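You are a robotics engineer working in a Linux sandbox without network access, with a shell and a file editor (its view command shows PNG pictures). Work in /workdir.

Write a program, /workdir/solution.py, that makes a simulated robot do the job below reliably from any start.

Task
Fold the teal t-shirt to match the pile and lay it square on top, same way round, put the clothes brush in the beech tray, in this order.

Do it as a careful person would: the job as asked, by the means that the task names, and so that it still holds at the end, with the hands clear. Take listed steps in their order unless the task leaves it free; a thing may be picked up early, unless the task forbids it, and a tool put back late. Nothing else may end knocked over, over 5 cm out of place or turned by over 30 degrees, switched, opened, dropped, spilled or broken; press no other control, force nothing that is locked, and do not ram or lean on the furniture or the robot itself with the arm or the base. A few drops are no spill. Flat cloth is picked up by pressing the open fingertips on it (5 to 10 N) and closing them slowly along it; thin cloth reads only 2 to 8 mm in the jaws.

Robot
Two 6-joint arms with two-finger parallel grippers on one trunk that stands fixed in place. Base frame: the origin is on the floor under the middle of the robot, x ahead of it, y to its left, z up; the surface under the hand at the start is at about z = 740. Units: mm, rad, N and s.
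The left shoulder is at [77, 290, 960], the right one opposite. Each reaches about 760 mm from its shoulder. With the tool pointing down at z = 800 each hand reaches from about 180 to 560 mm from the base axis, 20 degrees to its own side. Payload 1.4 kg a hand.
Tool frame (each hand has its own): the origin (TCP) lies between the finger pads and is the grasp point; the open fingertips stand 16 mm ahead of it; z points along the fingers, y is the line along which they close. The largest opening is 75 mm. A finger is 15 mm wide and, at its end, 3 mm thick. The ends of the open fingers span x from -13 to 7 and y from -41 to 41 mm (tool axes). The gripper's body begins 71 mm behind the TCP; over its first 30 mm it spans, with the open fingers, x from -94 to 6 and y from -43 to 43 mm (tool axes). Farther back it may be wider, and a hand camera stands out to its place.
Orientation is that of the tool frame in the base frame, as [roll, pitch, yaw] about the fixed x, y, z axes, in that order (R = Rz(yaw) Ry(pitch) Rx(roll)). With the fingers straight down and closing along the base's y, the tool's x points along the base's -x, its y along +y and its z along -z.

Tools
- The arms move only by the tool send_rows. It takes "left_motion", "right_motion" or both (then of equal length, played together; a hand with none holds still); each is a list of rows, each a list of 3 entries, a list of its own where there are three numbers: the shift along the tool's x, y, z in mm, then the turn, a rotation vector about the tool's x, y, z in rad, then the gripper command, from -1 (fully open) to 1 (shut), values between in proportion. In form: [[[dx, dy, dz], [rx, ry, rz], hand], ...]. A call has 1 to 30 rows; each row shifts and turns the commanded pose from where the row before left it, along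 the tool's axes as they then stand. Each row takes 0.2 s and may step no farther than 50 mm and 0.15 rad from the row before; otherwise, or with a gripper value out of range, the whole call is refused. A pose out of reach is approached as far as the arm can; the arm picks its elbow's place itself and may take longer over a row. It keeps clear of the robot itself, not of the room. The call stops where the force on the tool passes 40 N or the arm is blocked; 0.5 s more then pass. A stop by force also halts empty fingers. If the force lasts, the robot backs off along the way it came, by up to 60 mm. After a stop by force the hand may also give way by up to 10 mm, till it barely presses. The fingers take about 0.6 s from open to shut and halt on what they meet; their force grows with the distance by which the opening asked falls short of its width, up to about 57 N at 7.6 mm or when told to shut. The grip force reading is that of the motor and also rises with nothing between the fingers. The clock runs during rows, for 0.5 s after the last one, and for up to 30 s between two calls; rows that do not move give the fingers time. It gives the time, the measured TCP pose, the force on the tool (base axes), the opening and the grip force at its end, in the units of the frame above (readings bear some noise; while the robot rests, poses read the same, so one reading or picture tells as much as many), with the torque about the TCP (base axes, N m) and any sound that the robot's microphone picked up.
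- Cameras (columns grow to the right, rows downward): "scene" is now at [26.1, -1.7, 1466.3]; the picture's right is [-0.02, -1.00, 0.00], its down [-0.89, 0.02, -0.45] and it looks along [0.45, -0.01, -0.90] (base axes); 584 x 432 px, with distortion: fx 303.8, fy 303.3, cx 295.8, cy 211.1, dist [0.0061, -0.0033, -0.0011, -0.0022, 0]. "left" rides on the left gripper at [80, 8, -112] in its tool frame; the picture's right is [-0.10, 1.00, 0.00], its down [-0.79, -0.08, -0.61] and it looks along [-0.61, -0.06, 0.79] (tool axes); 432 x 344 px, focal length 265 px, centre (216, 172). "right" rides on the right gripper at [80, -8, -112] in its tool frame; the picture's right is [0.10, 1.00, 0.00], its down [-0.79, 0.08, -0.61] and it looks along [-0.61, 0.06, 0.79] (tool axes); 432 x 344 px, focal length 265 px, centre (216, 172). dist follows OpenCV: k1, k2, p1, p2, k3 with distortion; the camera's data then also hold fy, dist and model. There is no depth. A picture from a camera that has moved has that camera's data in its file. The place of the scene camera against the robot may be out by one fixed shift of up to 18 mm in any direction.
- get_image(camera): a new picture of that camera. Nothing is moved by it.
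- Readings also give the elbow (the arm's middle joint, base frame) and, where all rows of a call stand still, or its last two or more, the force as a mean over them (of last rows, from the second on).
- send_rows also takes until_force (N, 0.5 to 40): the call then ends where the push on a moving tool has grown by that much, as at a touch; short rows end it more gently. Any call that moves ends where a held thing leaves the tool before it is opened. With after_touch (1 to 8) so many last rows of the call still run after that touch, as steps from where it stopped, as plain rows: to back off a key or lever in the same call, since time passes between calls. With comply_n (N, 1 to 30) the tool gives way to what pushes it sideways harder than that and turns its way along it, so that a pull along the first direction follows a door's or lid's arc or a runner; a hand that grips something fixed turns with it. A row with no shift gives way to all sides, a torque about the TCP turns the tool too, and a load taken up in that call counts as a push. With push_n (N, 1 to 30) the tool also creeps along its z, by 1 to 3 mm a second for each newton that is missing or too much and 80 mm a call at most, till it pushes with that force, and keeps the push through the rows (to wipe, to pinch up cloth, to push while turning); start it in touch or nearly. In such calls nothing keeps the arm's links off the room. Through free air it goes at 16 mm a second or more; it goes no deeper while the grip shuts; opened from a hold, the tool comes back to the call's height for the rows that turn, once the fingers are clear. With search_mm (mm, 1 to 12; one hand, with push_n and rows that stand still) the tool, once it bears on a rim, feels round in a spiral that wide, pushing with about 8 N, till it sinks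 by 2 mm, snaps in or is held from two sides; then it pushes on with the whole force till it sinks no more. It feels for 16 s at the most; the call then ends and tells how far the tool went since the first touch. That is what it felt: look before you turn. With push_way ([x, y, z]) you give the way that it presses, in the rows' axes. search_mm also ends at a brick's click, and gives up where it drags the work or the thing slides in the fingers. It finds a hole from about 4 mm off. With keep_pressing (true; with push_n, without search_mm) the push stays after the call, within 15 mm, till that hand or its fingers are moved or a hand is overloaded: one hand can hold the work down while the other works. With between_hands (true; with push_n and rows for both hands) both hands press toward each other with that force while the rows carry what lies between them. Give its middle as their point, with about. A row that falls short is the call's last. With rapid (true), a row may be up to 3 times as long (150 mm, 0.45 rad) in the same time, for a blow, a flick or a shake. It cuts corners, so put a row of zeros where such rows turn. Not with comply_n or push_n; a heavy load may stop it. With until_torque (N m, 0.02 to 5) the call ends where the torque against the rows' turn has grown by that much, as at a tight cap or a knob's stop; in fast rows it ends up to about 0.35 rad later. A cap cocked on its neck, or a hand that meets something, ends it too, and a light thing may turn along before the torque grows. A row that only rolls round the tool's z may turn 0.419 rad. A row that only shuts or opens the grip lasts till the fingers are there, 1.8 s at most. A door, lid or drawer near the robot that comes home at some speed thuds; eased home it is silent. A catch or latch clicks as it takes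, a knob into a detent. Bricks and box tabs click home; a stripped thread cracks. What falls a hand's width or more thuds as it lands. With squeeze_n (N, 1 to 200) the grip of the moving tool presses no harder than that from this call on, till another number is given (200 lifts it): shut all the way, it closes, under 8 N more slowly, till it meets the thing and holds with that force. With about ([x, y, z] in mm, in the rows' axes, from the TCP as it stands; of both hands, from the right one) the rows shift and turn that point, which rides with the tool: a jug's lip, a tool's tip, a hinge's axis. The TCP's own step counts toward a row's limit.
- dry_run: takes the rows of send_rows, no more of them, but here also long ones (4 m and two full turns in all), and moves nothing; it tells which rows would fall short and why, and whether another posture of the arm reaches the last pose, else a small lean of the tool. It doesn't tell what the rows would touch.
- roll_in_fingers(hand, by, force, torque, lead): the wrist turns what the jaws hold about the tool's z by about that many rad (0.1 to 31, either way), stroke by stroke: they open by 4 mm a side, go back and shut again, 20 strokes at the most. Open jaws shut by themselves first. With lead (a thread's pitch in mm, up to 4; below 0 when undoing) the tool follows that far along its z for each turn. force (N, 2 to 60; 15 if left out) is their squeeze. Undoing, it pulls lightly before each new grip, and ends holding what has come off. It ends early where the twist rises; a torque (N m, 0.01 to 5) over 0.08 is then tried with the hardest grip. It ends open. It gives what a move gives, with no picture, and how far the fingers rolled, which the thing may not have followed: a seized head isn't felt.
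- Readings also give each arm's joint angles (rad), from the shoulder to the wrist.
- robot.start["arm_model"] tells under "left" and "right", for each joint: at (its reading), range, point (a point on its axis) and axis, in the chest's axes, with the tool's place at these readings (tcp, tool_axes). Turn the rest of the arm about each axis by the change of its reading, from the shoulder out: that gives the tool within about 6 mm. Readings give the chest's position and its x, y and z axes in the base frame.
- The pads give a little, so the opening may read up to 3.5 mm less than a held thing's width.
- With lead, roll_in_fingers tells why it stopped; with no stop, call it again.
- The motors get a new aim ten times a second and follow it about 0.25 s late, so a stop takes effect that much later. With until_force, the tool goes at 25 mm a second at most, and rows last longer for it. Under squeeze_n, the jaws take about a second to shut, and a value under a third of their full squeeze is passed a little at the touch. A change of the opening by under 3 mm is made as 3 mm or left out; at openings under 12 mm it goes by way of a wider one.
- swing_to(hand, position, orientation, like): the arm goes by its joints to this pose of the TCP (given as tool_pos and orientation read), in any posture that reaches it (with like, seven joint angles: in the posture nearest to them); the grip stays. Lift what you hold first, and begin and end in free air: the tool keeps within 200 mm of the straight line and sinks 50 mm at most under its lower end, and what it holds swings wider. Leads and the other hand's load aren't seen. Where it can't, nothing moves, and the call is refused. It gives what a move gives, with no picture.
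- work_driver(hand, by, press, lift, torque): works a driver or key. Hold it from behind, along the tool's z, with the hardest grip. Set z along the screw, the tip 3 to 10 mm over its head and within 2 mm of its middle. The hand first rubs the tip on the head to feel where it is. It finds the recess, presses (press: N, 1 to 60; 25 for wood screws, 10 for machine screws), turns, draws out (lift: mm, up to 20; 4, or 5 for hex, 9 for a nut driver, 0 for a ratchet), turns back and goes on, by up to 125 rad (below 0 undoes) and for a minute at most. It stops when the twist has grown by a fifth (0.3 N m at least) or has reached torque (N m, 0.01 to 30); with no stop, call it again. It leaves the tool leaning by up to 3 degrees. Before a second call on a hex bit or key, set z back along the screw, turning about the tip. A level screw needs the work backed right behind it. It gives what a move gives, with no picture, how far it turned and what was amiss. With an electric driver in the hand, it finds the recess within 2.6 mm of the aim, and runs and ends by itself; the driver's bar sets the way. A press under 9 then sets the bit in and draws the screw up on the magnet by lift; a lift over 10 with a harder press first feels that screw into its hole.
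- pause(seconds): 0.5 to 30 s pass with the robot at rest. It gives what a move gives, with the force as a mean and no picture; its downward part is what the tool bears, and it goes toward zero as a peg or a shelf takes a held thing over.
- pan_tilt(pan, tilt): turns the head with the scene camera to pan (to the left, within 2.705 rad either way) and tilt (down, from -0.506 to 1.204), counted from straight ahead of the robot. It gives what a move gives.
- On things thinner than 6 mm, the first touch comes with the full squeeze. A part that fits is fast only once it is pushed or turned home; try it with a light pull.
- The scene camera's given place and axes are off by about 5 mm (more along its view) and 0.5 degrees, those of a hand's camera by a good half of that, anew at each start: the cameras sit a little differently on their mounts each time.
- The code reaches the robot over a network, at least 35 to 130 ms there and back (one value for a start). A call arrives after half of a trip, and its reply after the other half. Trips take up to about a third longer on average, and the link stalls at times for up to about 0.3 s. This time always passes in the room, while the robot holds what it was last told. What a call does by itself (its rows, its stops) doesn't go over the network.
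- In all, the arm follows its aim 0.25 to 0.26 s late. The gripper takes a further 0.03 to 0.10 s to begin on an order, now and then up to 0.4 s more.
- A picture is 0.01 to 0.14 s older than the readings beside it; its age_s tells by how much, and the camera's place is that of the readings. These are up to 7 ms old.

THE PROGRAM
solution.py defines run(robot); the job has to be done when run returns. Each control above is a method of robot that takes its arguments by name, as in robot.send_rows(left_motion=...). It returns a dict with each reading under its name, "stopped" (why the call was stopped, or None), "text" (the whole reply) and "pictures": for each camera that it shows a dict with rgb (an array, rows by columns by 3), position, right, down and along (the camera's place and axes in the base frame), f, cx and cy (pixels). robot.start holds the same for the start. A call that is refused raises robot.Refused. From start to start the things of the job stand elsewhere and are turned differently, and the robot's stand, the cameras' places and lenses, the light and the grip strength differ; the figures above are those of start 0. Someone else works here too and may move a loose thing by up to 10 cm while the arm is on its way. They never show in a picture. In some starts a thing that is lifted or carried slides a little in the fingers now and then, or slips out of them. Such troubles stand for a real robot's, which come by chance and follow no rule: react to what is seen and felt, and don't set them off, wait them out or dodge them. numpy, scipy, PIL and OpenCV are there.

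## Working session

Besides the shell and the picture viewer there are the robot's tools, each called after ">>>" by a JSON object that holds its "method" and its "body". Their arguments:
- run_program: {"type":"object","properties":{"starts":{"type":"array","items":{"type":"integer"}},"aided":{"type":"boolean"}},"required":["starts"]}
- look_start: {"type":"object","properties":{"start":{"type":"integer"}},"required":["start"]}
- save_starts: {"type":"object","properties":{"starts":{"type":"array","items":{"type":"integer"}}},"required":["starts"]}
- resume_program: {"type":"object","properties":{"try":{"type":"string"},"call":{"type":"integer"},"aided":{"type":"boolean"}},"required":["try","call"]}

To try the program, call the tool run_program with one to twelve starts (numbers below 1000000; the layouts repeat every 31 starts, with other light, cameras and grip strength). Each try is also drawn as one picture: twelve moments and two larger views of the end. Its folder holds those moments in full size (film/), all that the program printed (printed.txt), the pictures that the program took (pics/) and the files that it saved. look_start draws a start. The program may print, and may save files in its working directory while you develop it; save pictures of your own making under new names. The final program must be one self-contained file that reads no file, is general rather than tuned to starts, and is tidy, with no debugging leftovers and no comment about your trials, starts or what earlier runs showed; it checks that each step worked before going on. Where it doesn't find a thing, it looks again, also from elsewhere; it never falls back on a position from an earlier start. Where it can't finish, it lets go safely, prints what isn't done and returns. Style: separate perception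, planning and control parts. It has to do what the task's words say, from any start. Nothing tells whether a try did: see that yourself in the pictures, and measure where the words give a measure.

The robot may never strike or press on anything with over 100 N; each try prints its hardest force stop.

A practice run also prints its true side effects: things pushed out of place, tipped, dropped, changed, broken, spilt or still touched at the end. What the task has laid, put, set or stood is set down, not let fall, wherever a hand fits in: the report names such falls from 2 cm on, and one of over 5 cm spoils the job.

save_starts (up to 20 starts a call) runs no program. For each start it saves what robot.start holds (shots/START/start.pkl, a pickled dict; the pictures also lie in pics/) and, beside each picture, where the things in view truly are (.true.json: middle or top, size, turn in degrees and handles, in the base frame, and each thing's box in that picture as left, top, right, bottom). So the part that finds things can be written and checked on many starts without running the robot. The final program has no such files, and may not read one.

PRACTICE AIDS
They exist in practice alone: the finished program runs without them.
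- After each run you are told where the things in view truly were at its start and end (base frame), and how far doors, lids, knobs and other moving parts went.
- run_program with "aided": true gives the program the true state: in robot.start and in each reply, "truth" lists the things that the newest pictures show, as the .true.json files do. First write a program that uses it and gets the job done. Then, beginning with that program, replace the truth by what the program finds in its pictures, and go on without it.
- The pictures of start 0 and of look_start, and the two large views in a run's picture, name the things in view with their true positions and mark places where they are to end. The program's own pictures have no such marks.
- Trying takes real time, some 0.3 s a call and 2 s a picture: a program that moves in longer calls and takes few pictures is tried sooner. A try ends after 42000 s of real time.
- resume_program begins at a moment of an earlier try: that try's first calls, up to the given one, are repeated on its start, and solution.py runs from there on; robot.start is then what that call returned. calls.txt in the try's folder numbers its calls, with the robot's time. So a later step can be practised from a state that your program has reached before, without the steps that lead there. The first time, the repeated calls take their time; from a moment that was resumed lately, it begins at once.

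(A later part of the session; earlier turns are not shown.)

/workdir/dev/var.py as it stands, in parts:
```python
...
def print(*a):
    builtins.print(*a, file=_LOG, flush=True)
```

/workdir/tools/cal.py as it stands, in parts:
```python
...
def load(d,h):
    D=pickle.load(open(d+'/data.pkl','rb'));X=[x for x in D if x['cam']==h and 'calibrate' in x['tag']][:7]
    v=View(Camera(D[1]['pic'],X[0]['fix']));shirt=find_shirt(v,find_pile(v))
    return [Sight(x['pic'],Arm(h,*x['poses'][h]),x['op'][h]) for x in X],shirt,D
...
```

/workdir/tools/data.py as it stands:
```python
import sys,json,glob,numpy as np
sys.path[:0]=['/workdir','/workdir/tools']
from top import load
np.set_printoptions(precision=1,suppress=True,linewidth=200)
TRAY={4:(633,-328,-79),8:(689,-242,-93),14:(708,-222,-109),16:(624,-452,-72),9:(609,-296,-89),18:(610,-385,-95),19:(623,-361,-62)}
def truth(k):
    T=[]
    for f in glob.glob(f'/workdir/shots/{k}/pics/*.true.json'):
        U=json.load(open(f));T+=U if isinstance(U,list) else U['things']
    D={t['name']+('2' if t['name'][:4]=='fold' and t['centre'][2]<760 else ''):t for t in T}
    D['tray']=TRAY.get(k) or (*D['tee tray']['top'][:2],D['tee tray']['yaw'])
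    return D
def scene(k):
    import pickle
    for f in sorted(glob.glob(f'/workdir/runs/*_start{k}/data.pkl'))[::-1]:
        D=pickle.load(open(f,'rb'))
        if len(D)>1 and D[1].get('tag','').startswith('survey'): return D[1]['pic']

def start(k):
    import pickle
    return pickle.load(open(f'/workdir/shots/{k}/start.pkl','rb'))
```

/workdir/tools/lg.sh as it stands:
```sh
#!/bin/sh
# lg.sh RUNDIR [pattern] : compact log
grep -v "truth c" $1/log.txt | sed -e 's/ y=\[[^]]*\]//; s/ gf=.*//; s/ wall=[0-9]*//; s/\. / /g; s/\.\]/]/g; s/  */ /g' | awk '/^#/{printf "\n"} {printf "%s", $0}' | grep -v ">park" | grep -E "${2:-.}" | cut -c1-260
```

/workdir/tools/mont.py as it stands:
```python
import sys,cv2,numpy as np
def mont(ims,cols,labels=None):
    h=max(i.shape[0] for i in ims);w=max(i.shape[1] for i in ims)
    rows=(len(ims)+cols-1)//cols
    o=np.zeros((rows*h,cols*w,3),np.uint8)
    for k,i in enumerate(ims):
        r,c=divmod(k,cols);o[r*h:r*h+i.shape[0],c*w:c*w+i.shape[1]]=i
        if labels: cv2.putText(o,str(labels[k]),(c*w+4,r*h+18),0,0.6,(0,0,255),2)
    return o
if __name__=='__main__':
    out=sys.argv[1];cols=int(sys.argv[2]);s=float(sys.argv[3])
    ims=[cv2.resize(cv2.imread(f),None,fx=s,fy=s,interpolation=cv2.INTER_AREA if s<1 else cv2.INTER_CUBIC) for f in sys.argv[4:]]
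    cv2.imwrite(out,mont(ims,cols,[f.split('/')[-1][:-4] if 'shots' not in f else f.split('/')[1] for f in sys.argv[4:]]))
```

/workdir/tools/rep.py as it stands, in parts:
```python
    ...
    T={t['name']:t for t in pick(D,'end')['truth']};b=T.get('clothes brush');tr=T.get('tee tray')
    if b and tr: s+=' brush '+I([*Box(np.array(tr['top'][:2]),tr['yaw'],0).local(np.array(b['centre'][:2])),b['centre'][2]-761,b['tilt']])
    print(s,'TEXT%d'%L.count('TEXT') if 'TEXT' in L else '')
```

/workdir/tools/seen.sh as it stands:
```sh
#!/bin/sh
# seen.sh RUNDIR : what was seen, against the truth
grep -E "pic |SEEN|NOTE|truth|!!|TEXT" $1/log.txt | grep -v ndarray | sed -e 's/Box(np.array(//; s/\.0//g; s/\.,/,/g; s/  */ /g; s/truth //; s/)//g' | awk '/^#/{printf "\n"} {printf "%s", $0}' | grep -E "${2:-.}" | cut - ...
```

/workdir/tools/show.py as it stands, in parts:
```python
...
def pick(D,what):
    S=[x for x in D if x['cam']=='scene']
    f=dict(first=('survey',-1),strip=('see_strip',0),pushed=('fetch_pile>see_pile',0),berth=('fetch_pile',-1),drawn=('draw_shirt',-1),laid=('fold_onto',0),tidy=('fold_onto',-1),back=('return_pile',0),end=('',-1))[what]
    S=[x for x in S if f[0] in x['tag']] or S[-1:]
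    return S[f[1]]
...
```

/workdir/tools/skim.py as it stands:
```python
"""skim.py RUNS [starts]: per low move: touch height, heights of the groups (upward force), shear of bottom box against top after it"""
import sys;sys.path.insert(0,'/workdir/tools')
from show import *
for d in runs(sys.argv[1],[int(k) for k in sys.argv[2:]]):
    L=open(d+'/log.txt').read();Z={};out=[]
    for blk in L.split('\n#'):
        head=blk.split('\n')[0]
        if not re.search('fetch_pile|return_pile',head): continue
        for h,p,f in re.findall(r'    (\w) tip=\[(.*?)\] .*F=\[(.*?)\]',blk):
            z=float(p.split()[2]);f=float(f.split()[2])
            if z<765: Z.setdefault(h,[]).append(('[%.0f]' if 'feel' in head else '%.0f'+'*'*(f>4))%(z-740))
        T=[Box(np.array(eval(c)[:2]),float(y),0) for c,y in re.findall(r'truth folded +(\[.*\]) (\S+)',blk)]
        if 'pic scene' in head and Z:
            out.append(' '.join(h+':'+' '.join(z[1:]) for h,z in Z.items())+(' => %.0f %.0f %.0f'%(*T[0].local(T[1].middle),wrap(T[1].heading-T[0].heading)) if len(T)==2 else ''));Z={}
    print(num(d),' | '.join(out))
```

>>> {"method": "run_program", "body": {"starts": [2,9,6,11,15,10,19,1,3,8,12,17], "aided": true}}

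```text
start 2: the program ran to its end; ended at 274 s after 137 calls; force stops 0; side effects: none; picture: runs/041_start2/film.png
truly, at the start (base frame, mm): teal t-shirt middle [422.0, 66.0, 747.0], its own corners (two of the hem, then the upper outer ends) [[260.0, 229.0, 742.0], [238.0, -55.0, 742.0], [453.0, -174.0, 742.0], [537.0, 290.0, 742.0]], the middle of its top edge [611.0, 35.0, 746.0], 67% lying open; clothes brush middle [289.0, 319.0, 756.0], turned -147.0 degrees; tee tray top [524.0, -376.0, 745.0], turned -88.0 degrees; folded teal t-shirt middle [313.0, -376.0, 771.0], turned -87.0 degrees; folded teal t-shirt middle [311.0, -371.0, 750.0], turned -90.0 degrees; beech tray middle [524.0, -376.0, 752.0], turned -88.0 degrees
truly, at the end (base frame, mm): teal t-shirt middle [321.0, -373.0, 792.0], its own corners (two of the hem, then the upper outer ends) [[420.0, -353.0, 795.0], [424.0, -424.0, 790.0], [378.0, -340.0, 794.0], [376.0, -408.0, 793.0]], the middle of its top edge [442.0, -367.0, 779.0], 29% lying open; clothes brush middle [526.0, -384.0, 761.0], turned -177.0 degrees; tee tray top [524.0, -376.0, 745.0], turned -88.0 degrees; folded teal t-shirt middle [319.0, -372.0, 771.0], turned -96.0 degrees; folded teal t-shirt middle [340.0, -368.0, 750.0], turned -89.0 degrees; wheel knob middle [420.0, 530.0, 749.0], turned -90.0 degrees; beech tray middle [524.0, -376.0, 752.0], turned -88.0 degrees; yellow slider middle [422.0, 602.0, 757.0], turned -102.0 degrees

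start 9: the program ran to its end; ended at 277 s after 138 calls; force stops 0; side effects: none; picture: runs/041_start9/film.png
truly, at the start (base frame, mm): teal t-shirt middle [384.0, -13.0, 747.0], its own corners (two of the hem, then the upper outer ends) [[220.0, 148.0, 742.0], [202.0, -136.0, 742.0], [418.0, -252.0, 743.0], [496.0, 212.0, 743.0]], the middle of its top edge [573.0, -41.0, 746.0], 67% lying open; clothes brush middle [549.0, 315.0, 756.0], turned 99.0 degrees; wheel knob middle [420.0, 480.0, 749.0], turned -90.0 degrees; yellow slider middle [422.0, 552.0, 757.0], turned -102.0 degrees; folded teal t-shirt middle [312.0, -393.0, 771.0], turned -84.0 degrees; red slider middle [422.0, 635.0, 757.0], turned -82.0 degrees; folded teal t-shirt middle [312.0, -386.0, 750.0], turned -86.0 degrees; stop peg middle [495.0, 580.0, 755.0], turned -90.0 degrees; blue slider middle [422.0, 718.0, 757.0], turned -85.0 degrees; treat wheel middle [520.0, 680.0, 749.0], turned -90.0 degrees; beech tray middle [609.0, -296.0, 752.0], turned -89.0 degrees
truly, at the end (base frame, mm): teal t-shirt middle [320.0, -381.0, 794.0], its own corners (two of the hem, then the upper outer ends) [[421.0, -363.0, 794.0], [425.0, -429.0, 790.0], [379.0, -339.0, 791.0], [367.0, -422.0, 799.0]], the middle of its top edge [441.0, -375.0, 787.0], 28% lying open; clothes brush middle [612.0, -286.0, 761.0], turned -178.0 degrees; tee tray top [609.0, -296.0, 745.0], turned -89.0 degrees; folded teal t-shirt middle [341.0, -381.0, 750.0], turned -86.0 degrees; wheel knob middle [420.0, 480.0, 749.0], turned -90.0 degrees; yellow slider middle [422.0, 552.0, 757.0], turned -102.0 degrees; stop peg middle [495.0, 580.0, 755.0], turned -90.0 degrees

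start 6: the program ran to its end; ended at 259 s after 130 calls; force stops 0; side effects: none; picture: runs/041_start6/film.png
truly, at the start (base frame, mm): teal t-shirt middle [453.0, 49.0, 747.0], its own corners (two of the hem, then the upper outer ends) [[303.0, 223.0, 742.0], [261.0, -59.0, 742.0], [467.0, -193.0, 742.0], [583.0, 264.0, 742.0]], the middle of its top edge [639.0, 5.0, 746.0], 67% lying open; clothes brush middle [281.0, 395.0, 756.0], turned 95.0 degrees; tee tray top [619.0, -286.0, 745.0], turned -120.0 degrees; folded teal t-shirt middle [310.0, -354.0, 771.0], turned -92.0 degrees; folded teal t-shirt middle [307.0, -353.0, 750.0], turned -95.0 degrees; wheel knob middle [420.0, 530.0, 749.0], turned -90.0 degrees; beech tray middle [619.0, -286.0, 752.0], turned -120.0 degrees
truly, at the end (base frame, mm): teal t-shirt middle [313.0, -349.0, 793.0], its own corners (two of the hem, then the upper outer ends) [[410.0, -348.0, 795.0], [410.0, -435.0, 789.0], [360.0, -317.0, 791.0], [369.0, -383.0, 791.0]], the middle of its top edge [434.0, -359.0, 783.0], 29% lying open; clothes brush middle [627.0, -281.0, 761.0], turned 150.0 degrees; tee tray top [619.0, -286.0, 745.0], turned -120.0 degrees; folded teal t-shirt middle [316.0, -355.0, 771.0], turned -98.0 degrees; folded teal t-shirt middle [325.0, -354.0, 750.0], turned -95.0 degrees; wheel knob middle [420.0, 530.0, 749.0], turned -90.0 degrees; yellow slider middle [422.0, 602.0, 757.0], turned -102.0 degrees

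start 11: the program ran to its end; ended at 280 s after 135 calls; force stops 0; side effects: none; picture: runs/041_start11/film.png
truly, at the start (base frame, mm): teal t-shirt middle [516.0, 96.0, 747.0], its own corners (two of the hem, then the upper outer ends) [[355.0, 260.0, 742.0], [332.0, -24.0, 742.0], [546.0, -144.0, 742.0], [632.0, 320.0, 742.0]], the middle of its top edge [705.0, 65.0, 746.0], 67% lying open; clothes brush middle [431.0, 441.0, 756.0], turned -138.0 degrees; tee tray top [664.0, -284.0, 745.0], turned -102.0 degrees; folded teal t-shirt middle [411.0, -302.0, 771.0], turned -91.0 degrees; folded teal t-shirt middle [408.0, -300.0, 750.0], turned -93.0 degrees
truly, at the end (base frame, mm): teal t-shirt middle [407.0, -304.0, 791.0], its own corners (two of the hem, then the upper outer ends) [[522.0, -236.0, 787.0], [503.0, -386.0, 791.0], [465.0, -298.0, 787.0], [455.0, -332.0, 791.0]], the middle of its top edge [531.0, -313.0, 782.0], 31% lying open; clothes brush middle [661.0, -296.0, 761.0], turned 169.0 degrees; tee tray top [664.0, -284.0, 745.0], turned -102.0 degrees; folded teal t-shirt middle [411.0, -307.0, 771.0], turned -99.0 degrees; folded teal t-shirt middle [418.0, -301.0, 750.0], turned -92.0 degrees
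The t-shirt lies on the pile, but not quite square.

start 15: the program ran to its end; ended at 274 s after 136 calls; force stops 0; side effects: none; picture: runs/041_start15/film.png
truly, at the start (base frame, mm): teal t-shirt middle [370.0, -20.0, 747.0], its own corners (two of the hem, then the upper outer ends) [[203.0, 137.0, 742.0], [190.0, -147.0, 742.0], [409.0, -259.0, 742.0], [478.0, 207.0, 742.0]], the middle of its top edge [560.0, -45.0, 746.0], 66% lying open; clothes brush middle [351.0, 287.0, 756.0], turned 56.0 degrees; tee tray top [617.0, -312.0, 745.0], turned -53.0 degrees; folded teal t-shirt middle [301.0, -420.0, 771.0], turned -88.0 degrees; folded teal t-shirt middle [298.0, -415.0, 750.0], turned -91.0 degrees; wheel knob middle [420.0, 480.0, 749.0], turned -90.0 degrees
truly, at the end (base frame, mm): teal t-shirt middle [303.0, -411.0, 792.0], its own corners (two of the hem, then the upper outer ends) [[415.0, -368.0, 789.0], [401.0, -480.0, 790.0], [359.0, -397.0, 787.0], [345.0, -444.0, 792.0]], the middle of its top edge [425.0, -411.0, 783.0], 30% lying open; clothes brush middle [619.0, -320.0, 761.0], turned 27.0 degrees; tee tray top [617.0, -312.0, 745.0], turned -53.0 degrees; folded teal t-shirt middle [319.0, -414.0, 750.0], turned -90.0 degrees; wheel knob middle [420.0, 480.0, 749.0], turned -90.0 degrees; yellow slider middle [422.0, 552.0, 757.0], turned -102.0 degrees

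start 10: the program ran to its end; ended at 266 s after 130 calls; force stops 0; side effects: none; picture: runs/041_start10/film.png
truly, at the start (base frame, mm): teal t-shirt middle [380.0, 161.0, 747.0], its own corners (two of the hem, then the upper outer ends) [[215.0, 321.0, 742.0], [199.0, 37.0, 742.0], [416.0, -78.0, 742.0], [490.0, 387.0, 742.0]], the middle of its top edge [570.0, 134.0, 746.0], 66% lying open; clothes brush middle [310.0, 463.0, 756.0], turned -21.0 degrees; tee tray top [531.0, -172.0, 745.0], turned -100.0 degrees; folded teal t-shirt middle [312.0, -294.0, 771.0], turned -88.0 degrees; folded teal t-shirt middle [309.0, -290.0, 750.0], turned -91.0 degrees; beech tray middle [531.0, -172.0, 752.0], turned -100.0 degrees
truly, at the end (base frame, mm): teal t-shirt middle [304.0, -287.0, 792.0], its own corners (two of the hem, then the upper outer ends) [[414.0, -255.0, 787.0], [413.0, -375.0, 788.0], [358.0, -254.0, 790.0], [351.0, -328.0, 791.0]], the middle of its top edge [424.0, -290.0, 783.0], 29% lying open; clothes brush middle [531.0, -164.0, 761.0], turned -11.0 degrees; tee tray top [532.0, -174.0, 745.0], turned -100.0 degrees; folded teal t-shirt middle [324.0, -289.0, 750.0], turned -90.0 degrees; beech tray middle [532.0, -174.0, 752.0], turned -100.0 degrees

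start 19: the program ran to its end; ended at 358 s after 178 calls; force stops 0; side effects: tee pile was pushed out of place; tee pile was pushed out of place; picture: runs/041_start19/film.png
truly, at the start (base frame, mm): teal t-shirt middle [464.0, -69.0, 747.0], its own corners (two of the hem, then the upper outer ends) [[301.0, 93.0, 742.0], [281.0, -191.0, 742.0], [496.0, -308.0, 742.0], [577.0, 156.0, 742.0]], the middle of its top edge [653.0, -98.0, 746.0], 66% lying open; clothes brush middle [366.0, 276.0, 756.0], turned -103.0 degrees; folded teal t-shirt middle [362.0, -475.0, 771.0], turned -91.0 degrees; folded teal t-shirt middle [359.0, -473.0, 750.0], turned -94.0 degrees; beech tray middle [623.0, -361.0, 752.0], turned -62.0 degrees; wheel knob middle [470.0, 430.0, 749.0], turned -90.0 degrees
truly, at the end (base frame, mm): teal t-shirt middle [350.0, -509.0, 782.0], its own corners (two of the hem, then the upper outer ends) [[288.0, -601.0, 775.0], [224.0, -506.0, 788.0], [288.0, -531.0, 779.0], [294.0, -529.0, 785.0]], the middle of its top edge [282.0, -621.0, 763.0], 32% lying open; clothes brush middle [282.0, 533.0, 756.0], turned -9.0 degrees; tee tray top [562.0, -464.0, 745.0], turned -32.0 degrees; folded teal t-shirt middle [333.0, -318.0, 750.0], turned 117.0 degrees; folded teal t-shirt middle [342.0, -499.0, 764.0], turned 124.0 degrees; wheel knob middle [470.0, 430.0, 749.0], turned -90.0 degrees; yellow slider middle [472.0, 502.0, 757.0], turned -102.0 degrees; beech tray middle [562.0, -464.0, 752.0], turned -32.0 degrees
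Stopped: the pile could not be put back.
Stopped: the pile could not be put back.
Not done: fold the t-shirt and lay it on the pile.
Not done: put the clothes brush in the tray.

start 1: the program ran to its end; ended at 285 s after 142 calls; force stops 0; side effects: none; picture: runs/041_start1/film.png
truly, at the start (base frame, mm): teal t-shirt middle [438.0, 56.0, 747.0], its own corners (two of the hem, then the upper outer ends) [[274.0, 217.0, 742.0], [256.0, -67.0, 742.0], [472.0, -183.0, 742.0], [550.0, 281.0, 742.0]], the middle of its top edge [627.0, 27.0, 746.0], 67% lying open; clothes brush middle [266.0, 273.0, 756.0], turned -1.0 degrees; tee tray top [575.0, -381.0, 745.0], turned -78.0 degrees; folded teal t-shirt middle [311.0, -351.0, 771.0], turned -85.0 degrees; folded teal t-shirt middle [312.0, -344.0, 750.0], turned -88.0 degrees; beech tray middle [575.0, -381.0, 752.0], turned -78.0 degrees
truly, at the end (base frame, mm): teal t-shirt middle [325.0, -343.0, 792.0], its own corners (two of the hem, then the upper outer ends) [[426.0, -324.0, 790.0], [423.0, -404.0, 790.0], [375.0, -299.0, 791.0], [390.0, -380.0, 792.0]], the middle of its top edge [447.0, -337.0, 775.0], 29% lying open; clothes brush middle [580.0, -390.0, 761.0], turned 14.0 degrees; tee tray top [575.0, -381.0, 745.0], turned -78.0 degrees; folded teal t-shirt middle [323.0, -345.0, 771.0], turned -92.0 degrees; folded teal t-shirt middle [343.0, -338.0, 750.0], turned -88.0 degrees; wheel knob middle [420.0, 530.0, 749.0], turned -90.0 degrees; beech tray middle [575.0, -381.0, 752.0], turned -78.0 degrees; yellow slider middle [422.0, 602.0, 757.0], turned -102.0 degrees

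start 3: the program ran to its end; ended at 302 s after 144 calls; force stops 0; side effects: tee pile was pushed out of place; picture: runs/041_start3/film.png
truly, at the start (base frame, mm): teal t-shirt middle [497.0, 57.0, 747.0], its own corners (two of the hem, then the upper outer ends) [[337.0, 222.0, 742.0], [312.0, -61.0, 742.0], [525.0, -183.0, 742.0], [614.0, 280.0, 742.0]], the middle of its top edge [686.0, 24.0, 746.0], 67% lying open; clothes brush middle [392.0, 383.0, 756.0], turned 70.0 degrees; tee tray top [750.0, -297.0, 745.0], turned -105.0 degrees; folded teal t-shirt middle [411.0, -357.0, 771.0], turned -89.0 degrees; folded teal t-shirt middle [408.0, -353.0, 750.0], turned -91.0 degrees
truly, at the end (base frame, mm): teal t-shirt middle [372.0, -227.0, 793.0], its own corners (two of the hem, then the upper outer ends) [[345.0, -129.0, 799.0], [448.0, -146.0, 791.0], [361.0, -168.0, 787.0], [423.0, -189.0, 795.0]], the middle of its top edge [407.0, -96.0, 774.0], 30% lying open; clothes brush middle [295.0, 535.0, 756.0], turned 170.0 degrees; tee tray top [750.0, -297.0, 745.0], turned -105.0 degrees; folded teal t-shirt middle [367.0, -218.0, 771.0], turned -10.0 degrees; folded teal t-shirt middle [375.0, -194.0, 750.0], turned -15.0 degrees
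Stopped: an arm could not follow its way.
Stopped: the pile could not be put back.
Not done: fold the t-shirt and lay it on the pile.
Not done: put the clothes brush in the tray.

start 8: the program ran to its end; ended at 284 s after 135 calls; force stops 0; side effects: none; picture: runs/041_start8/film.png
truly, at the start (base frame, mm): teal t-shirt middle [499.0, 105.0, 747.0], its own corners (two of the hem, then the upper outer ends) [[317.0, 245.0, 742.0], [334.0, -39.0, 742.0], [563.0, -128.0, 742.0], [582.0, 343.0, 742.0]], the middle of its top edge [691.0, 101.0, 746.0], 66% lying open; clothes brush middle [487.0, 446.0, 756.0], turned -88.0 degrees; folded teal t-shirt middle [357.0, -292.0, 771.0], turned -91.0 degrees; folded teal t-shirt middle [354.0, -291.0, 750.0], turned -94.0 degrees; wheel knob middle [470.0, 580.0, 749.0], turned -90.0 degrees; yellow slider middle [472.0, 652.0, 757.0], turned -102.0 degrees; red slider middle [472.0, 735.0, 757.0], turned -82.0 degrees; stop peg middle [545.0, 680.0, 755.0], turned -90.0 degrees
truly, at the end (base frame, mm): teal t-shirt middle [354.0, -291.0, 792.0], its own corners (two of the hem, then the upper outer ends) [[457.0, -267.0, 794.0], [452.0, -343.0, 791.0], [414.0, -280.0, 787.0], [418.0, -321.0, 792.0]], the middle of its top edge [473.0, -307.0, 783.0], 30% lying open; clothes brush middle [685.0, -253.0, 761.0], turned 179.0 degrees; tee tray top [689.0, -242.0, 745.0], turned -93.0 degrees; folded teal t-shirt middle [367.0, -292.0, 750.0], turned -93.0 degrees; wheel knob middle [470.0, 580.0, 749.0], turned -90.0 degrees

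start 12: the program ran to its end; ended at 295 s after 143 calls; force stops 0; side effects: tee pile was pushed out of place; picture: runs/041_start12/film.png
truly, at the start (base frame, mm): teal t-shirt middle [434.0, 37.0, 747.0], its own corners (two of the hem, then the upper outer ends) [[270.0, 199.0, 742.0], [252.0, -86.0, 742.0], [468.0, -202.0, 743.0], [546.0, 262.0, 743.0]], the middle of its top edge [623.0, 9.0, 746.0], 67% lying open; clothes brush middle [429.0, 329.0, 756.0], turned 33.0 degrees; tee tray top [625.0, -296.0, 745.0], turned -76.0 degrees; folded teal t-shirt middle [361.0, -416.0, 771.0], turned -89.0 degrees; folded teal t-shirt middle [358.0, -412.0, 750.0], turned -91.0 degrees; beech tray middle [625.0, -296.0, 752.0], turned -76.0 degrees; wheel knob middle [470.0, 530.0, 749.0], turned -90.0 degrees
truly, at the end (base frame, mm): teal t-shirt middle [366.0, -418.0, 793.0], its own corners (two of the hem, then the upper outer ends) [[397.0, -520.0, 795.0], [295.0, -511.0, 791.0], [366.0, -488.0, 787.0], [340.0, -473.0, 791.0]], the middle of its top edge [364.0, -539.0, 783.0], 30% lying open; clothes brush middle [626.0, -289.0, 761.0], turned -167.0 degrees; tee tray top [625.0, -296.0, 745.0], turned -76.0 degrees; folded teal t-shirt middle [357.0, -425.0, 771.0], turned 176.0 degrees; folded teal t-shirt middle [369.0, -432.0, 750.0], turned -179.0 degrees; wheel knob middle [470.0, 530.0, 749.0], turned -90.0 degrees

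start 17: the program ran to its end; ended at 262 s after 131 calls; force stops 0; side effects: none; picture: runs/041_start17/film.png
truly, at the start (base frame, mm): teal t-shirt middle [468.0, 86.0, 747.0], its own corners (two of the hem, then the upper outer ends) [[298.0, 241.0, 742.0], [291.0, -44.0, 742.0], [511.0, -152.0, 742.0], [571.0, 316.0, 742.0]], the middle of its top edge [658.0, 65.0, 746.0], 67% lying open; clothes brush middle [445.0, 414.0, 756.0], turned 134.0 degrees; tee tray top [601.0, -346.0, 745.0], turned -100.0 degrees; folded teal t-shirt middle [356.0, -302.0, 771.0], turned -88.0 degrees; folded teal t-shirt middle [353.0, -297.0, 750.0], turned -91.0 degrees; beech tray middle [601.0, -346.0, 752.0], turned -100.0 degrees
truly, at the end (base frame, mm): teal t-shirt middle [353.0, -302.0, 793.0], its own corners (two of the hem, then the upper outer ends) [[455.0, -277.0, 790.0], [447.0, -365.0, 790.0], [412.0, -269.0, 790.0], [410.0, -338.0, 793.0]], the middle of its top edge [478.0, -304.0, 783.0], 29% lying open; clothes brush middle [599.0, -356.0, 761.0], turned -10.0 degrees; tee tray top [601.0, -346.0, 745.0], turned -100.0 degrees; folded teal t-shirt middle [361.0, -299.0, 771.0], turned -90.0 degrees; folded teal t-shirt middle [366.0, -298.0, 750.0], turned -91.0 degrees; wheel knob middle [470.0, 580.0, 749.0], turned -90.0 degrees
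```

```bash
cd /workdir && python3 tools/rep.py 041 && python3 tools/skim.py 041; for k in 19 12; do sh tools/seen.sh runs/041_start$k "fold_onto|return" | cut -c1-250 | head -6; done; python3 tools/show.py 041 laid,end -s 0.62 -c 6
```

```text
1: r3.0 l2.7 l2.2 r3.5 | strip 109 92 97 101 gap 24 | top L113 R101 a110,122 fold L105 R92 a-108,-104 neck 124 12 hem 102 102 z39
      berth 5 5 -4 drag -13 3 -4 back 16 153 -5/26 155 2 end 12 5 -7/31 5 0 brush 10 3 0 0 
2: r3.2 l2.9 l4.6 r3.0 | strip 100 101 97 100 gap 25 | top L117 R102 a98,130 fold L86 R102 a-119,-87 neck 122 18 hem 98 110 z46
      berth 5 3 -3 drag -16 4 -6 back 0 191 -1/15 199 8 end 6 4 -9/29 3 1 brush 8 2 0 0 
3: r5.0 l2.0 l3.1 r5.0 | strip 100 106 111 101 gap 25 | top L41 R130 a136,103 fold L106 R94 a-110,-112 neck 127 -18 hem 84 85 z48
      berth 5 0 -4 drag 0 0 0 back -43 183 77/-46 182 75 end -42 140 79/-36 158 76 brush -686 -655 -5 0 TEXT6
6: r4.2 l3.8 l4.9 r2.8 | strip 95 107 92 108 gap 24 | top L106 R106 a107,107 fold L105 R89 a-113,-105 neck 117 12 hem 92 104 z46
      berth 7 4 -3 drag 0 0 -1 back 6 153 -4/8 157 3 end 6 -1 -6/18 1 0 brush -8 4 0 0 
8: r3.1 l2.6 l3.5 r3.1 | strip 96 115 103 97 gap 20 | top L104 R130 a98,83 fold L109 R94 a-118,-117 neck 107 -9 hem 89 88 z42
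      berth 5 -1 -3 drag 0 0 0 back 4 90 -7/8 96 1 end 10 0 -2 brush 11 -3 0 0 
9: r5.3 l4.1 l3.6 r2.7 | strip 91 114 90 106 gap 24 | top L102 R121 a86,83 fold L106 R79 a-121,-127 neck 100 -1 hem 81 80 z43
      berth 6 1 -3 drag 0 0 0 back 27 215 1/27 220 7 end 30 9 -2 brush -10 3 0 0 
10: r2.9 l4.0 l5.6 r4.1 | strip 128 65 117 103 gap 23 | top L121 R101 a78,100 fold L105 R86 a-127,-112 neck 104 21 hem 91 102 z38
      berth 4 4 -4 drag 0 0 0 back 21 97 -10/25 104 -1 end 6 -6 -8/15 1 1 brush -10 -3 0 0 
11: r3.0 l2.7 l3.6 r3.0 | strip 95 106 106 98 gap 20 | top L126 R118 a88,107 fold L99 R109 a-123,-96 neck 119 13 hem 99 103 z35
      berth 4 2 -4 drag -9 3 -4 back -12 97 -11/-5 99 -1 end 0 -5 -8/10 -0 1 brush 12 -0 0 0 
12: r3.2 l1.9 l4.8 r2.9 | strip 95 114 102 107 gap 21 | top L117 R120 a100,97 fold L105 R86 a-118,-104 neck 113 15 hem 92 90 z48
      berth 6 -2 -3 drag 0 0 0 back 10 222 -8/12 225 0 end -4 -9 -95/11 -20 -88 brush -7 3 0 0 
15: r3.0 l3.0 l5.0 r3.3 | strip 94 112 96 111 gap 25 | top L96 R122 a98,87 fold L115 R90 a-119,-121 neck 106 3 hem 96 82 z38
      berth 6 4 -4 drag 0 0 0 back 24 225 -10/25 229 0 end 18 5 -2 brush 8 -3 0 0 
17: r3.2 l3.8 l2.9 r3.2 | strip 109 94 109 99 gap 24 | top L109 R125 a97,102 fold L99 R94 a-110,-110 neck 117 -5 hem 94 86 z42
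      berth 6 -1 -2 drag 0 0 0 back 13 105 -3/15 103 1 end 5 3 -2/13 -1 0 brush 10 -0 0 0 
19: r4.4 l2.9 l6.1 r3.4 | strip 98 121 102 107 gap 20 | top L125 R107 a119,104 fold L108 R108 a-126,-90 neck 118 68 hem 102 102 z56
      berth 7 3 -3 drag -15 6 -7 back -7 255 -12/5 249 -4 end -20 -24 -145/-37 153 -149 brush -766 697 -5 0 
1 r:[3] 2 6 5 13 3 3 3 9 => -3 4 -3 | l:[6] 9 8 7 9 r:[3] 7 6 6 6 => 5 5 -4 | l:[6] 7 8 8 7 r:[1] 2 4 6 5 => 19 9 4 | r:[4] 5 4 5 12 4 4 3 7 => 20 8 4
2 r:[5] 4 6 6 13 4 4 4 8 => -4 4 -4 | l:[8] 12 10 9 8 r:[3] 5 3 3 5 => 5 3 -3 | l:[7] 8 10 9 7* 8* r:[1] 2 3 4 4 4 => 23 12 6 | r:[2] 3 3 4 10 4 2 2 6 => 20 6 7
3 r:[3] 2 5 3 5 15 => -4 2 -2 | l:[8] 10 11 11 r:[1] 3 3 3 => 5 0 -4 | r:[1] => 5 1 -4 | r:[1] => 7 1 -4 | r:[1] => 6 0 -3 | r:[19] => 12 -2 -3 | r:[20] => 19 -2 -4 | r:[21] => 25 -4 -5
6 r:[2] 2 4 2 5 9 => -4 2 -3 | l:[7] 10 9 9 11 r:[1] 3 1 3 1 => 7 4 -3 | l:[7] 10 9 10 8 7 r:[0] 1 2 2 5 5 => 8 5 4 | r:[2] 4 4 3 4 6 => 9 2 3
8 r:[1] 1 3 3 4 => 0 1 -3 | l:[9] 14 12 11 10 r:[0] 2 2 3 3 => 5 -1 -3 | l:[7] 8 8 8 10 9 r:[1] 3 2 2 4 6 => 5 7 5 | r:[5] 6 6 11 5 5 9 => 6 6 5
9 r:[4] 3 4 6 12 4 4 4 5 => -4 3 -3 | l:[7] 10 8 8 7 r:[1] 4 3 3 3 => 6 1 -3 | l:[6] 6* 8 7 7* 7* r:[1] 1 3 4 4 4 => 9 10 4 | r:[3] 4 5 5 11 4 2 2 6 => 10 7 5
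10 r:[3] 3 5 6 6 => -2 0 -3 | l:[7] 9 10 10 10 r:[1] 4 3 3 3 => 4 4 -4 | l:[7] 8 10 8 8 9 r:[1] 2 3 4 5 5 => 5 11 6 | r:[2] 4 4 11 3 3 5 => 5 12 6
11 r:[4] 2 6 6 7 => -1 -0 -3 | l:[10] 11 11 10 9 r:[1] 3 2 4 4 => 4 2 -4 | l:[6] 7* 7 9 8 9 r:[1] 3 3 3 3 5 => 6 5 8 | r:[2] 3 3 9 2 2 7 => 6 7 7
12 r:[3] 3 4 5 5 7 7 => -4 3 -3 | l:[7] 8 8 8 8 r:[1] 3 2 4 3 => 6 -2 -3 | l:[6] 6 7 8 6 5 r:[0] 2 2 4 5 5 => 6 8 6 | l:[7] 8 7 6 9 8 r:[0] 1 2 2 4 6 => 5 5 6 | r:[2] 4 3 4 4 5 5 => 6 12 5
15 r:[4] 2 5 7 8 2 6 5 6 => -2 2 -3 | l:[7] 9 9 9 11 r:[1] 4 2 3 2 => 6 4 -4 | l:[7] 7 8 9 8 7 r:[0] 2 2 4 5 5 => 9 9 7 | r:[2] 4 4 4 5 4 6 => 10 10 6
17 r:[2] 2 4 4 5 => -2 1 -4 | l:[7] 10 10 9 9 r:[2] 4 3 3 3 => 6 -1 -2 | l:[6] 7 7 7 7 8 r:[2] 3 3 3 6 6 => 5 3 1 | r:[3] 5 4 14 4 4 6 => 5 1 -1
19 r:[4] 3 6 6 6 11 3 3 5 5 10 => -3 4 -3 | l:[6] 8 8 8 8 r:[1] 6 4 4 4 => 7 3 -3 | l:[10] 13 12 12 10 10 r:[1] 4 4 4 6 6 => 23 0 5 | l:[7] 10 8 7 6 7 r:[1] 2 2 3 4 6 => 6 4 8 | r:[12] 17 18 22* 22* 21 23* 22* 23* 22 21 => 63 140 -24 | r:[21] => 63 140 -24 | r:[21] => 63 140 -24 | r:[21] => 63 140 -24 | r:[21] => 63 140 -24 | r:[21] => 63 140 -24 | r:[21] => 63 140 -24 | r:[21] => 63 140 -24 | r:[8] 12 10 9 20 => 74 165 7
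#89 pic left fold_onto_pile>take_cloth
#90 pic right fold_onto_pile>take_cloth
#96 pic scene fold_onto_pile>see_pile clothes [282, 533, 756] 81 folded [339, -189, 771] 70 folded [346, -169, 750] 74 SEEN pile [366, -193], 71.3, (234, 204
#106 pic scene return_pile>see_pile clothes [282, 533, 756] 81 folded [359, -220, 771] -13 folded [381, -225, 750] -8 SEEN pile [377, -225], 90.1, (234, 204
#116 pic scene return_pile>see_pile clothes [282, 533, 756] 81 folded [354, -233, 771] 247 folded [355, -240, 750] 255 SEEN pile [361, -246], 66.8, (234, 204 NOTE plan_arcs [[-137, -53], [-137, -37]] !! strain return_pile>push_pile 0 {'right': 33} {'
#132 pic scene return_pile>push_pile>see_pile clothes [282, 533, 756] 81 folded [435, -342, 750] 208 folded [445, -495, 766] 184 SEEN pile [449, -480], -90.4, (234, 204 NOTE plan_arcs [[-98, 36]] !! strain return_pile>push_pile 0 {'right': 31} {'righ
#80 pic left fold_onto_pile>take_cloth
#81 pic right fold_onto_pile>take_cloth
#87 pic scene fold_onto_pile>see_pile clothes [284, 539, 756] 260 folded [358, -170, 771] 78 folded [361, -165, 750] 75 SEEN pile [371, -178], 76.5, (234, 204
#97 pic scene return_pile>see_pile clothes [284, 539, 756] 260 folded [367, -194, 771] -7 folded [374, -187, 750] -1 SEEN pile [364, -197], 86.2, (234, 204
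#107 pic scene return_pile>see_pile clothes [284, 539, 756] 260 folded [372, -213, 771] 256 folded [376, -219, 750] 262 SEEN pile [386, -214], -11.9, (234, 204 NOTE plan_arcs [[-203, 11]]
#118 pic scene return_pile>push_pile>see_pile clothes [284, 539, 756] 260 folded [357, -425, 771] 266 folded [369, -432, 750] -89 SEEN pile [369, -424], -2, (234, 204 NOTE find_brush [285, 541], 80.3, (118, 43 SEEN brush [285, 541], 80.3, (118, 43 SE
```

View /workdir/v/a.png

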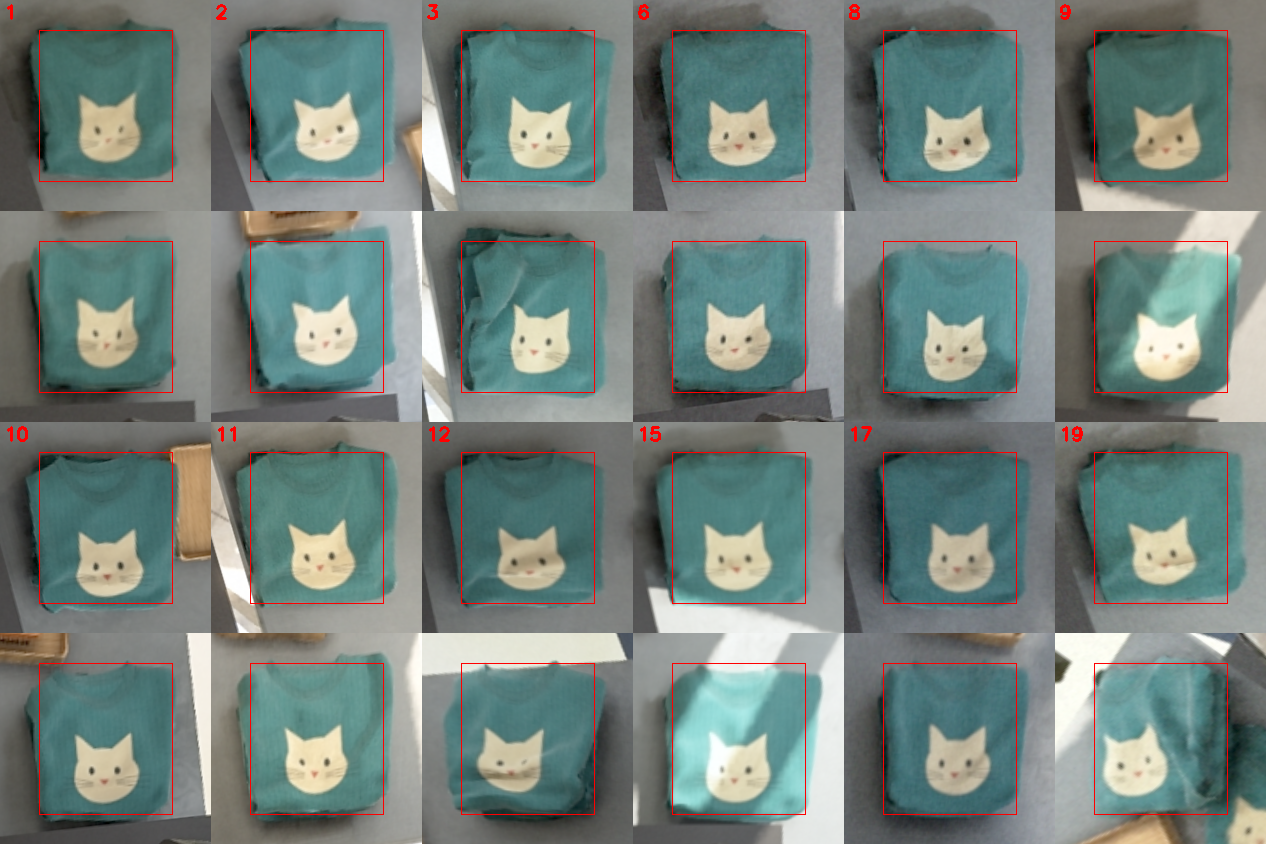

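```bash
cd /workdir && sh tools/lg.sh runs/041_start3 "return_pile|onto_pile>see" | sed -e 's/ z=\[[^]]*\]//g; s/Box(np.array//g;s/ op=[0-9.]*//g' | cut -c1-230 | head -8; grep TEXT runs/041_start3/log.txt | cut -c1-330 | head -3; grep TEXT runs/040_start11/log.txt runs/040_start19/log.txt | cut -c1-330; python3 - <<'E'
import sys;sys.path.insert(0,'/workdir/tools')
from rep import *
D=pickle.load(open('/workdir/runs/041_start17/data.pkl','rb'))
for t in pick(D,'laid')['truth']:
    if 'shirt' in t['name']: print(t)
E
```

```text
#95 pic scene fold_onto_pile>see_pile truth folded [364.0, -175.0, 771.0] 78.0 truth folded [365.0, -170.0, 750.0] 74.0 SEEN pile ([385., -186]), 75.0, (234, 204))
#96 return_pile t=194.2  l tip=[ 294 -105 792] err=[ 8 -26 39] rot=7 F=[-5 7 15] r tip=[ 481 -300 752] err=[-5 -1 -4] rot=1 F=[ 2 -1 -1]
#97 return_pile>feel_table t=195.8  l tip=[ 298 -115 791] err=[ 12 -37 53] rot=10 F=[-5 6 18] r tip=[ 484 -299 741] err=[-2 -1 3] rot=0 F=[-3 -0 3]
#98 return_pile t=197.7  l tip=[ 299 -116 858] err=[ 0 -1 -2] rot=0 F=[-1 2 -2] r tip=[ 482 -301 860] err=[-3 -1 -0] rot=0 F=[-2 1 -0]
#100 pic scene return_pile>see_pile truth folded [365.0, -175.0, 771.0] 78.0 truth folded [365.0, -170.0, 750.0] 74.0 SEEN pile ([385., -186]), 74.9, (234, 204))
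#101 return_pile t=207.3  l tip=[291 -95 782] err=[ 4 -16 30] rot=4 F=[-3 7 15] r tip=[ 481 -300 749] err=[-6 -1 -7] rot=1 F=[ 6 -2 -2]
#102 return_pile>feel_table t=208.9  l tip=[ 301 -113 782] err=[ 14 -34 44] rot=9 F=[-0 2 11] r tip=[ 486 -300 741] err=[-1 -1 3] rot=0 F=[-2 -0 4]
#103 return_pile t=211.1  l tip=[ 298 -114 861] err=[-3 -1 1] rot=1 F=[ 0 1 -2] r tip=[ 486 -301 859] err=[-0 -1 -1] rot=0 F=[ 6 -0 -1]
   TEXT ['right hand out of reach, approached as far as the arm can: row 12 (row 12: joint 6 at its end (1 is at the shoulder); short by 5.0 mm and 0.052 rad)']
   TEXT ['right hand out of reach, approached as far as the arm can: row 1 (row 1: joint 6 at its end (1 is at the shoulder); short by 13.0 mm and 0.105 rad)']
   TEXT ['right hand out of reach, approached as far as the arm can: row 1 (row 1: joint 6 at its end (1 is at the shoulder); short by 5.0 mm and 0.017 rad)']
runs/040_start11/log.txt:   TEXT ["stopped in row 5 (right hand): the force on the tool changed by as much as was asked; the commanded pose now lies on the row's line, as far along as the tool got"]
runs/040_start19/log.txt:   TEXT ["stopped in row 5 (right hand): the force on the tool changed by as much as was asked; the commanded pose now lies on the row's line, as far along as the tool got"]
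{'name': 'teal t-shirt', 'centre': [358.0, -184.0, 793.0], 'corners': [[431.0, -296.0, 803.0], [502.0, -102.0, 789.0], [267.0, -53.0, 791.0], [243.0, -270.0, 796.0]], 'top_z': 817.0, 'own_corners': [[355.0, -78.0, 792.0], [441.0, -105.0, 790.0], [339.0, -119.0, 791.0], [405.0, -136.0, 793.0]], 'lies_open': 0.3, 'neck': [387.0, -63.0, 783.0]}
{'name': 'folded teal t-shirt', 'centre': [358.0, -175.0, 771.0], 'size': [215.0, 244.0, 21.0], 'yaw': -13.0, 'tilt': 0, 'foot_top_z': [761.0, 781.0]}
{'name': 'folded teal t-shirt', 'centre': [360.0, -169.0, 750.0], 'size': [215.0, 244.0, 21.0], 'yaw': -15.0, 'tilt': 0, 'foot_top_z': [738.0, 762.0]}
```

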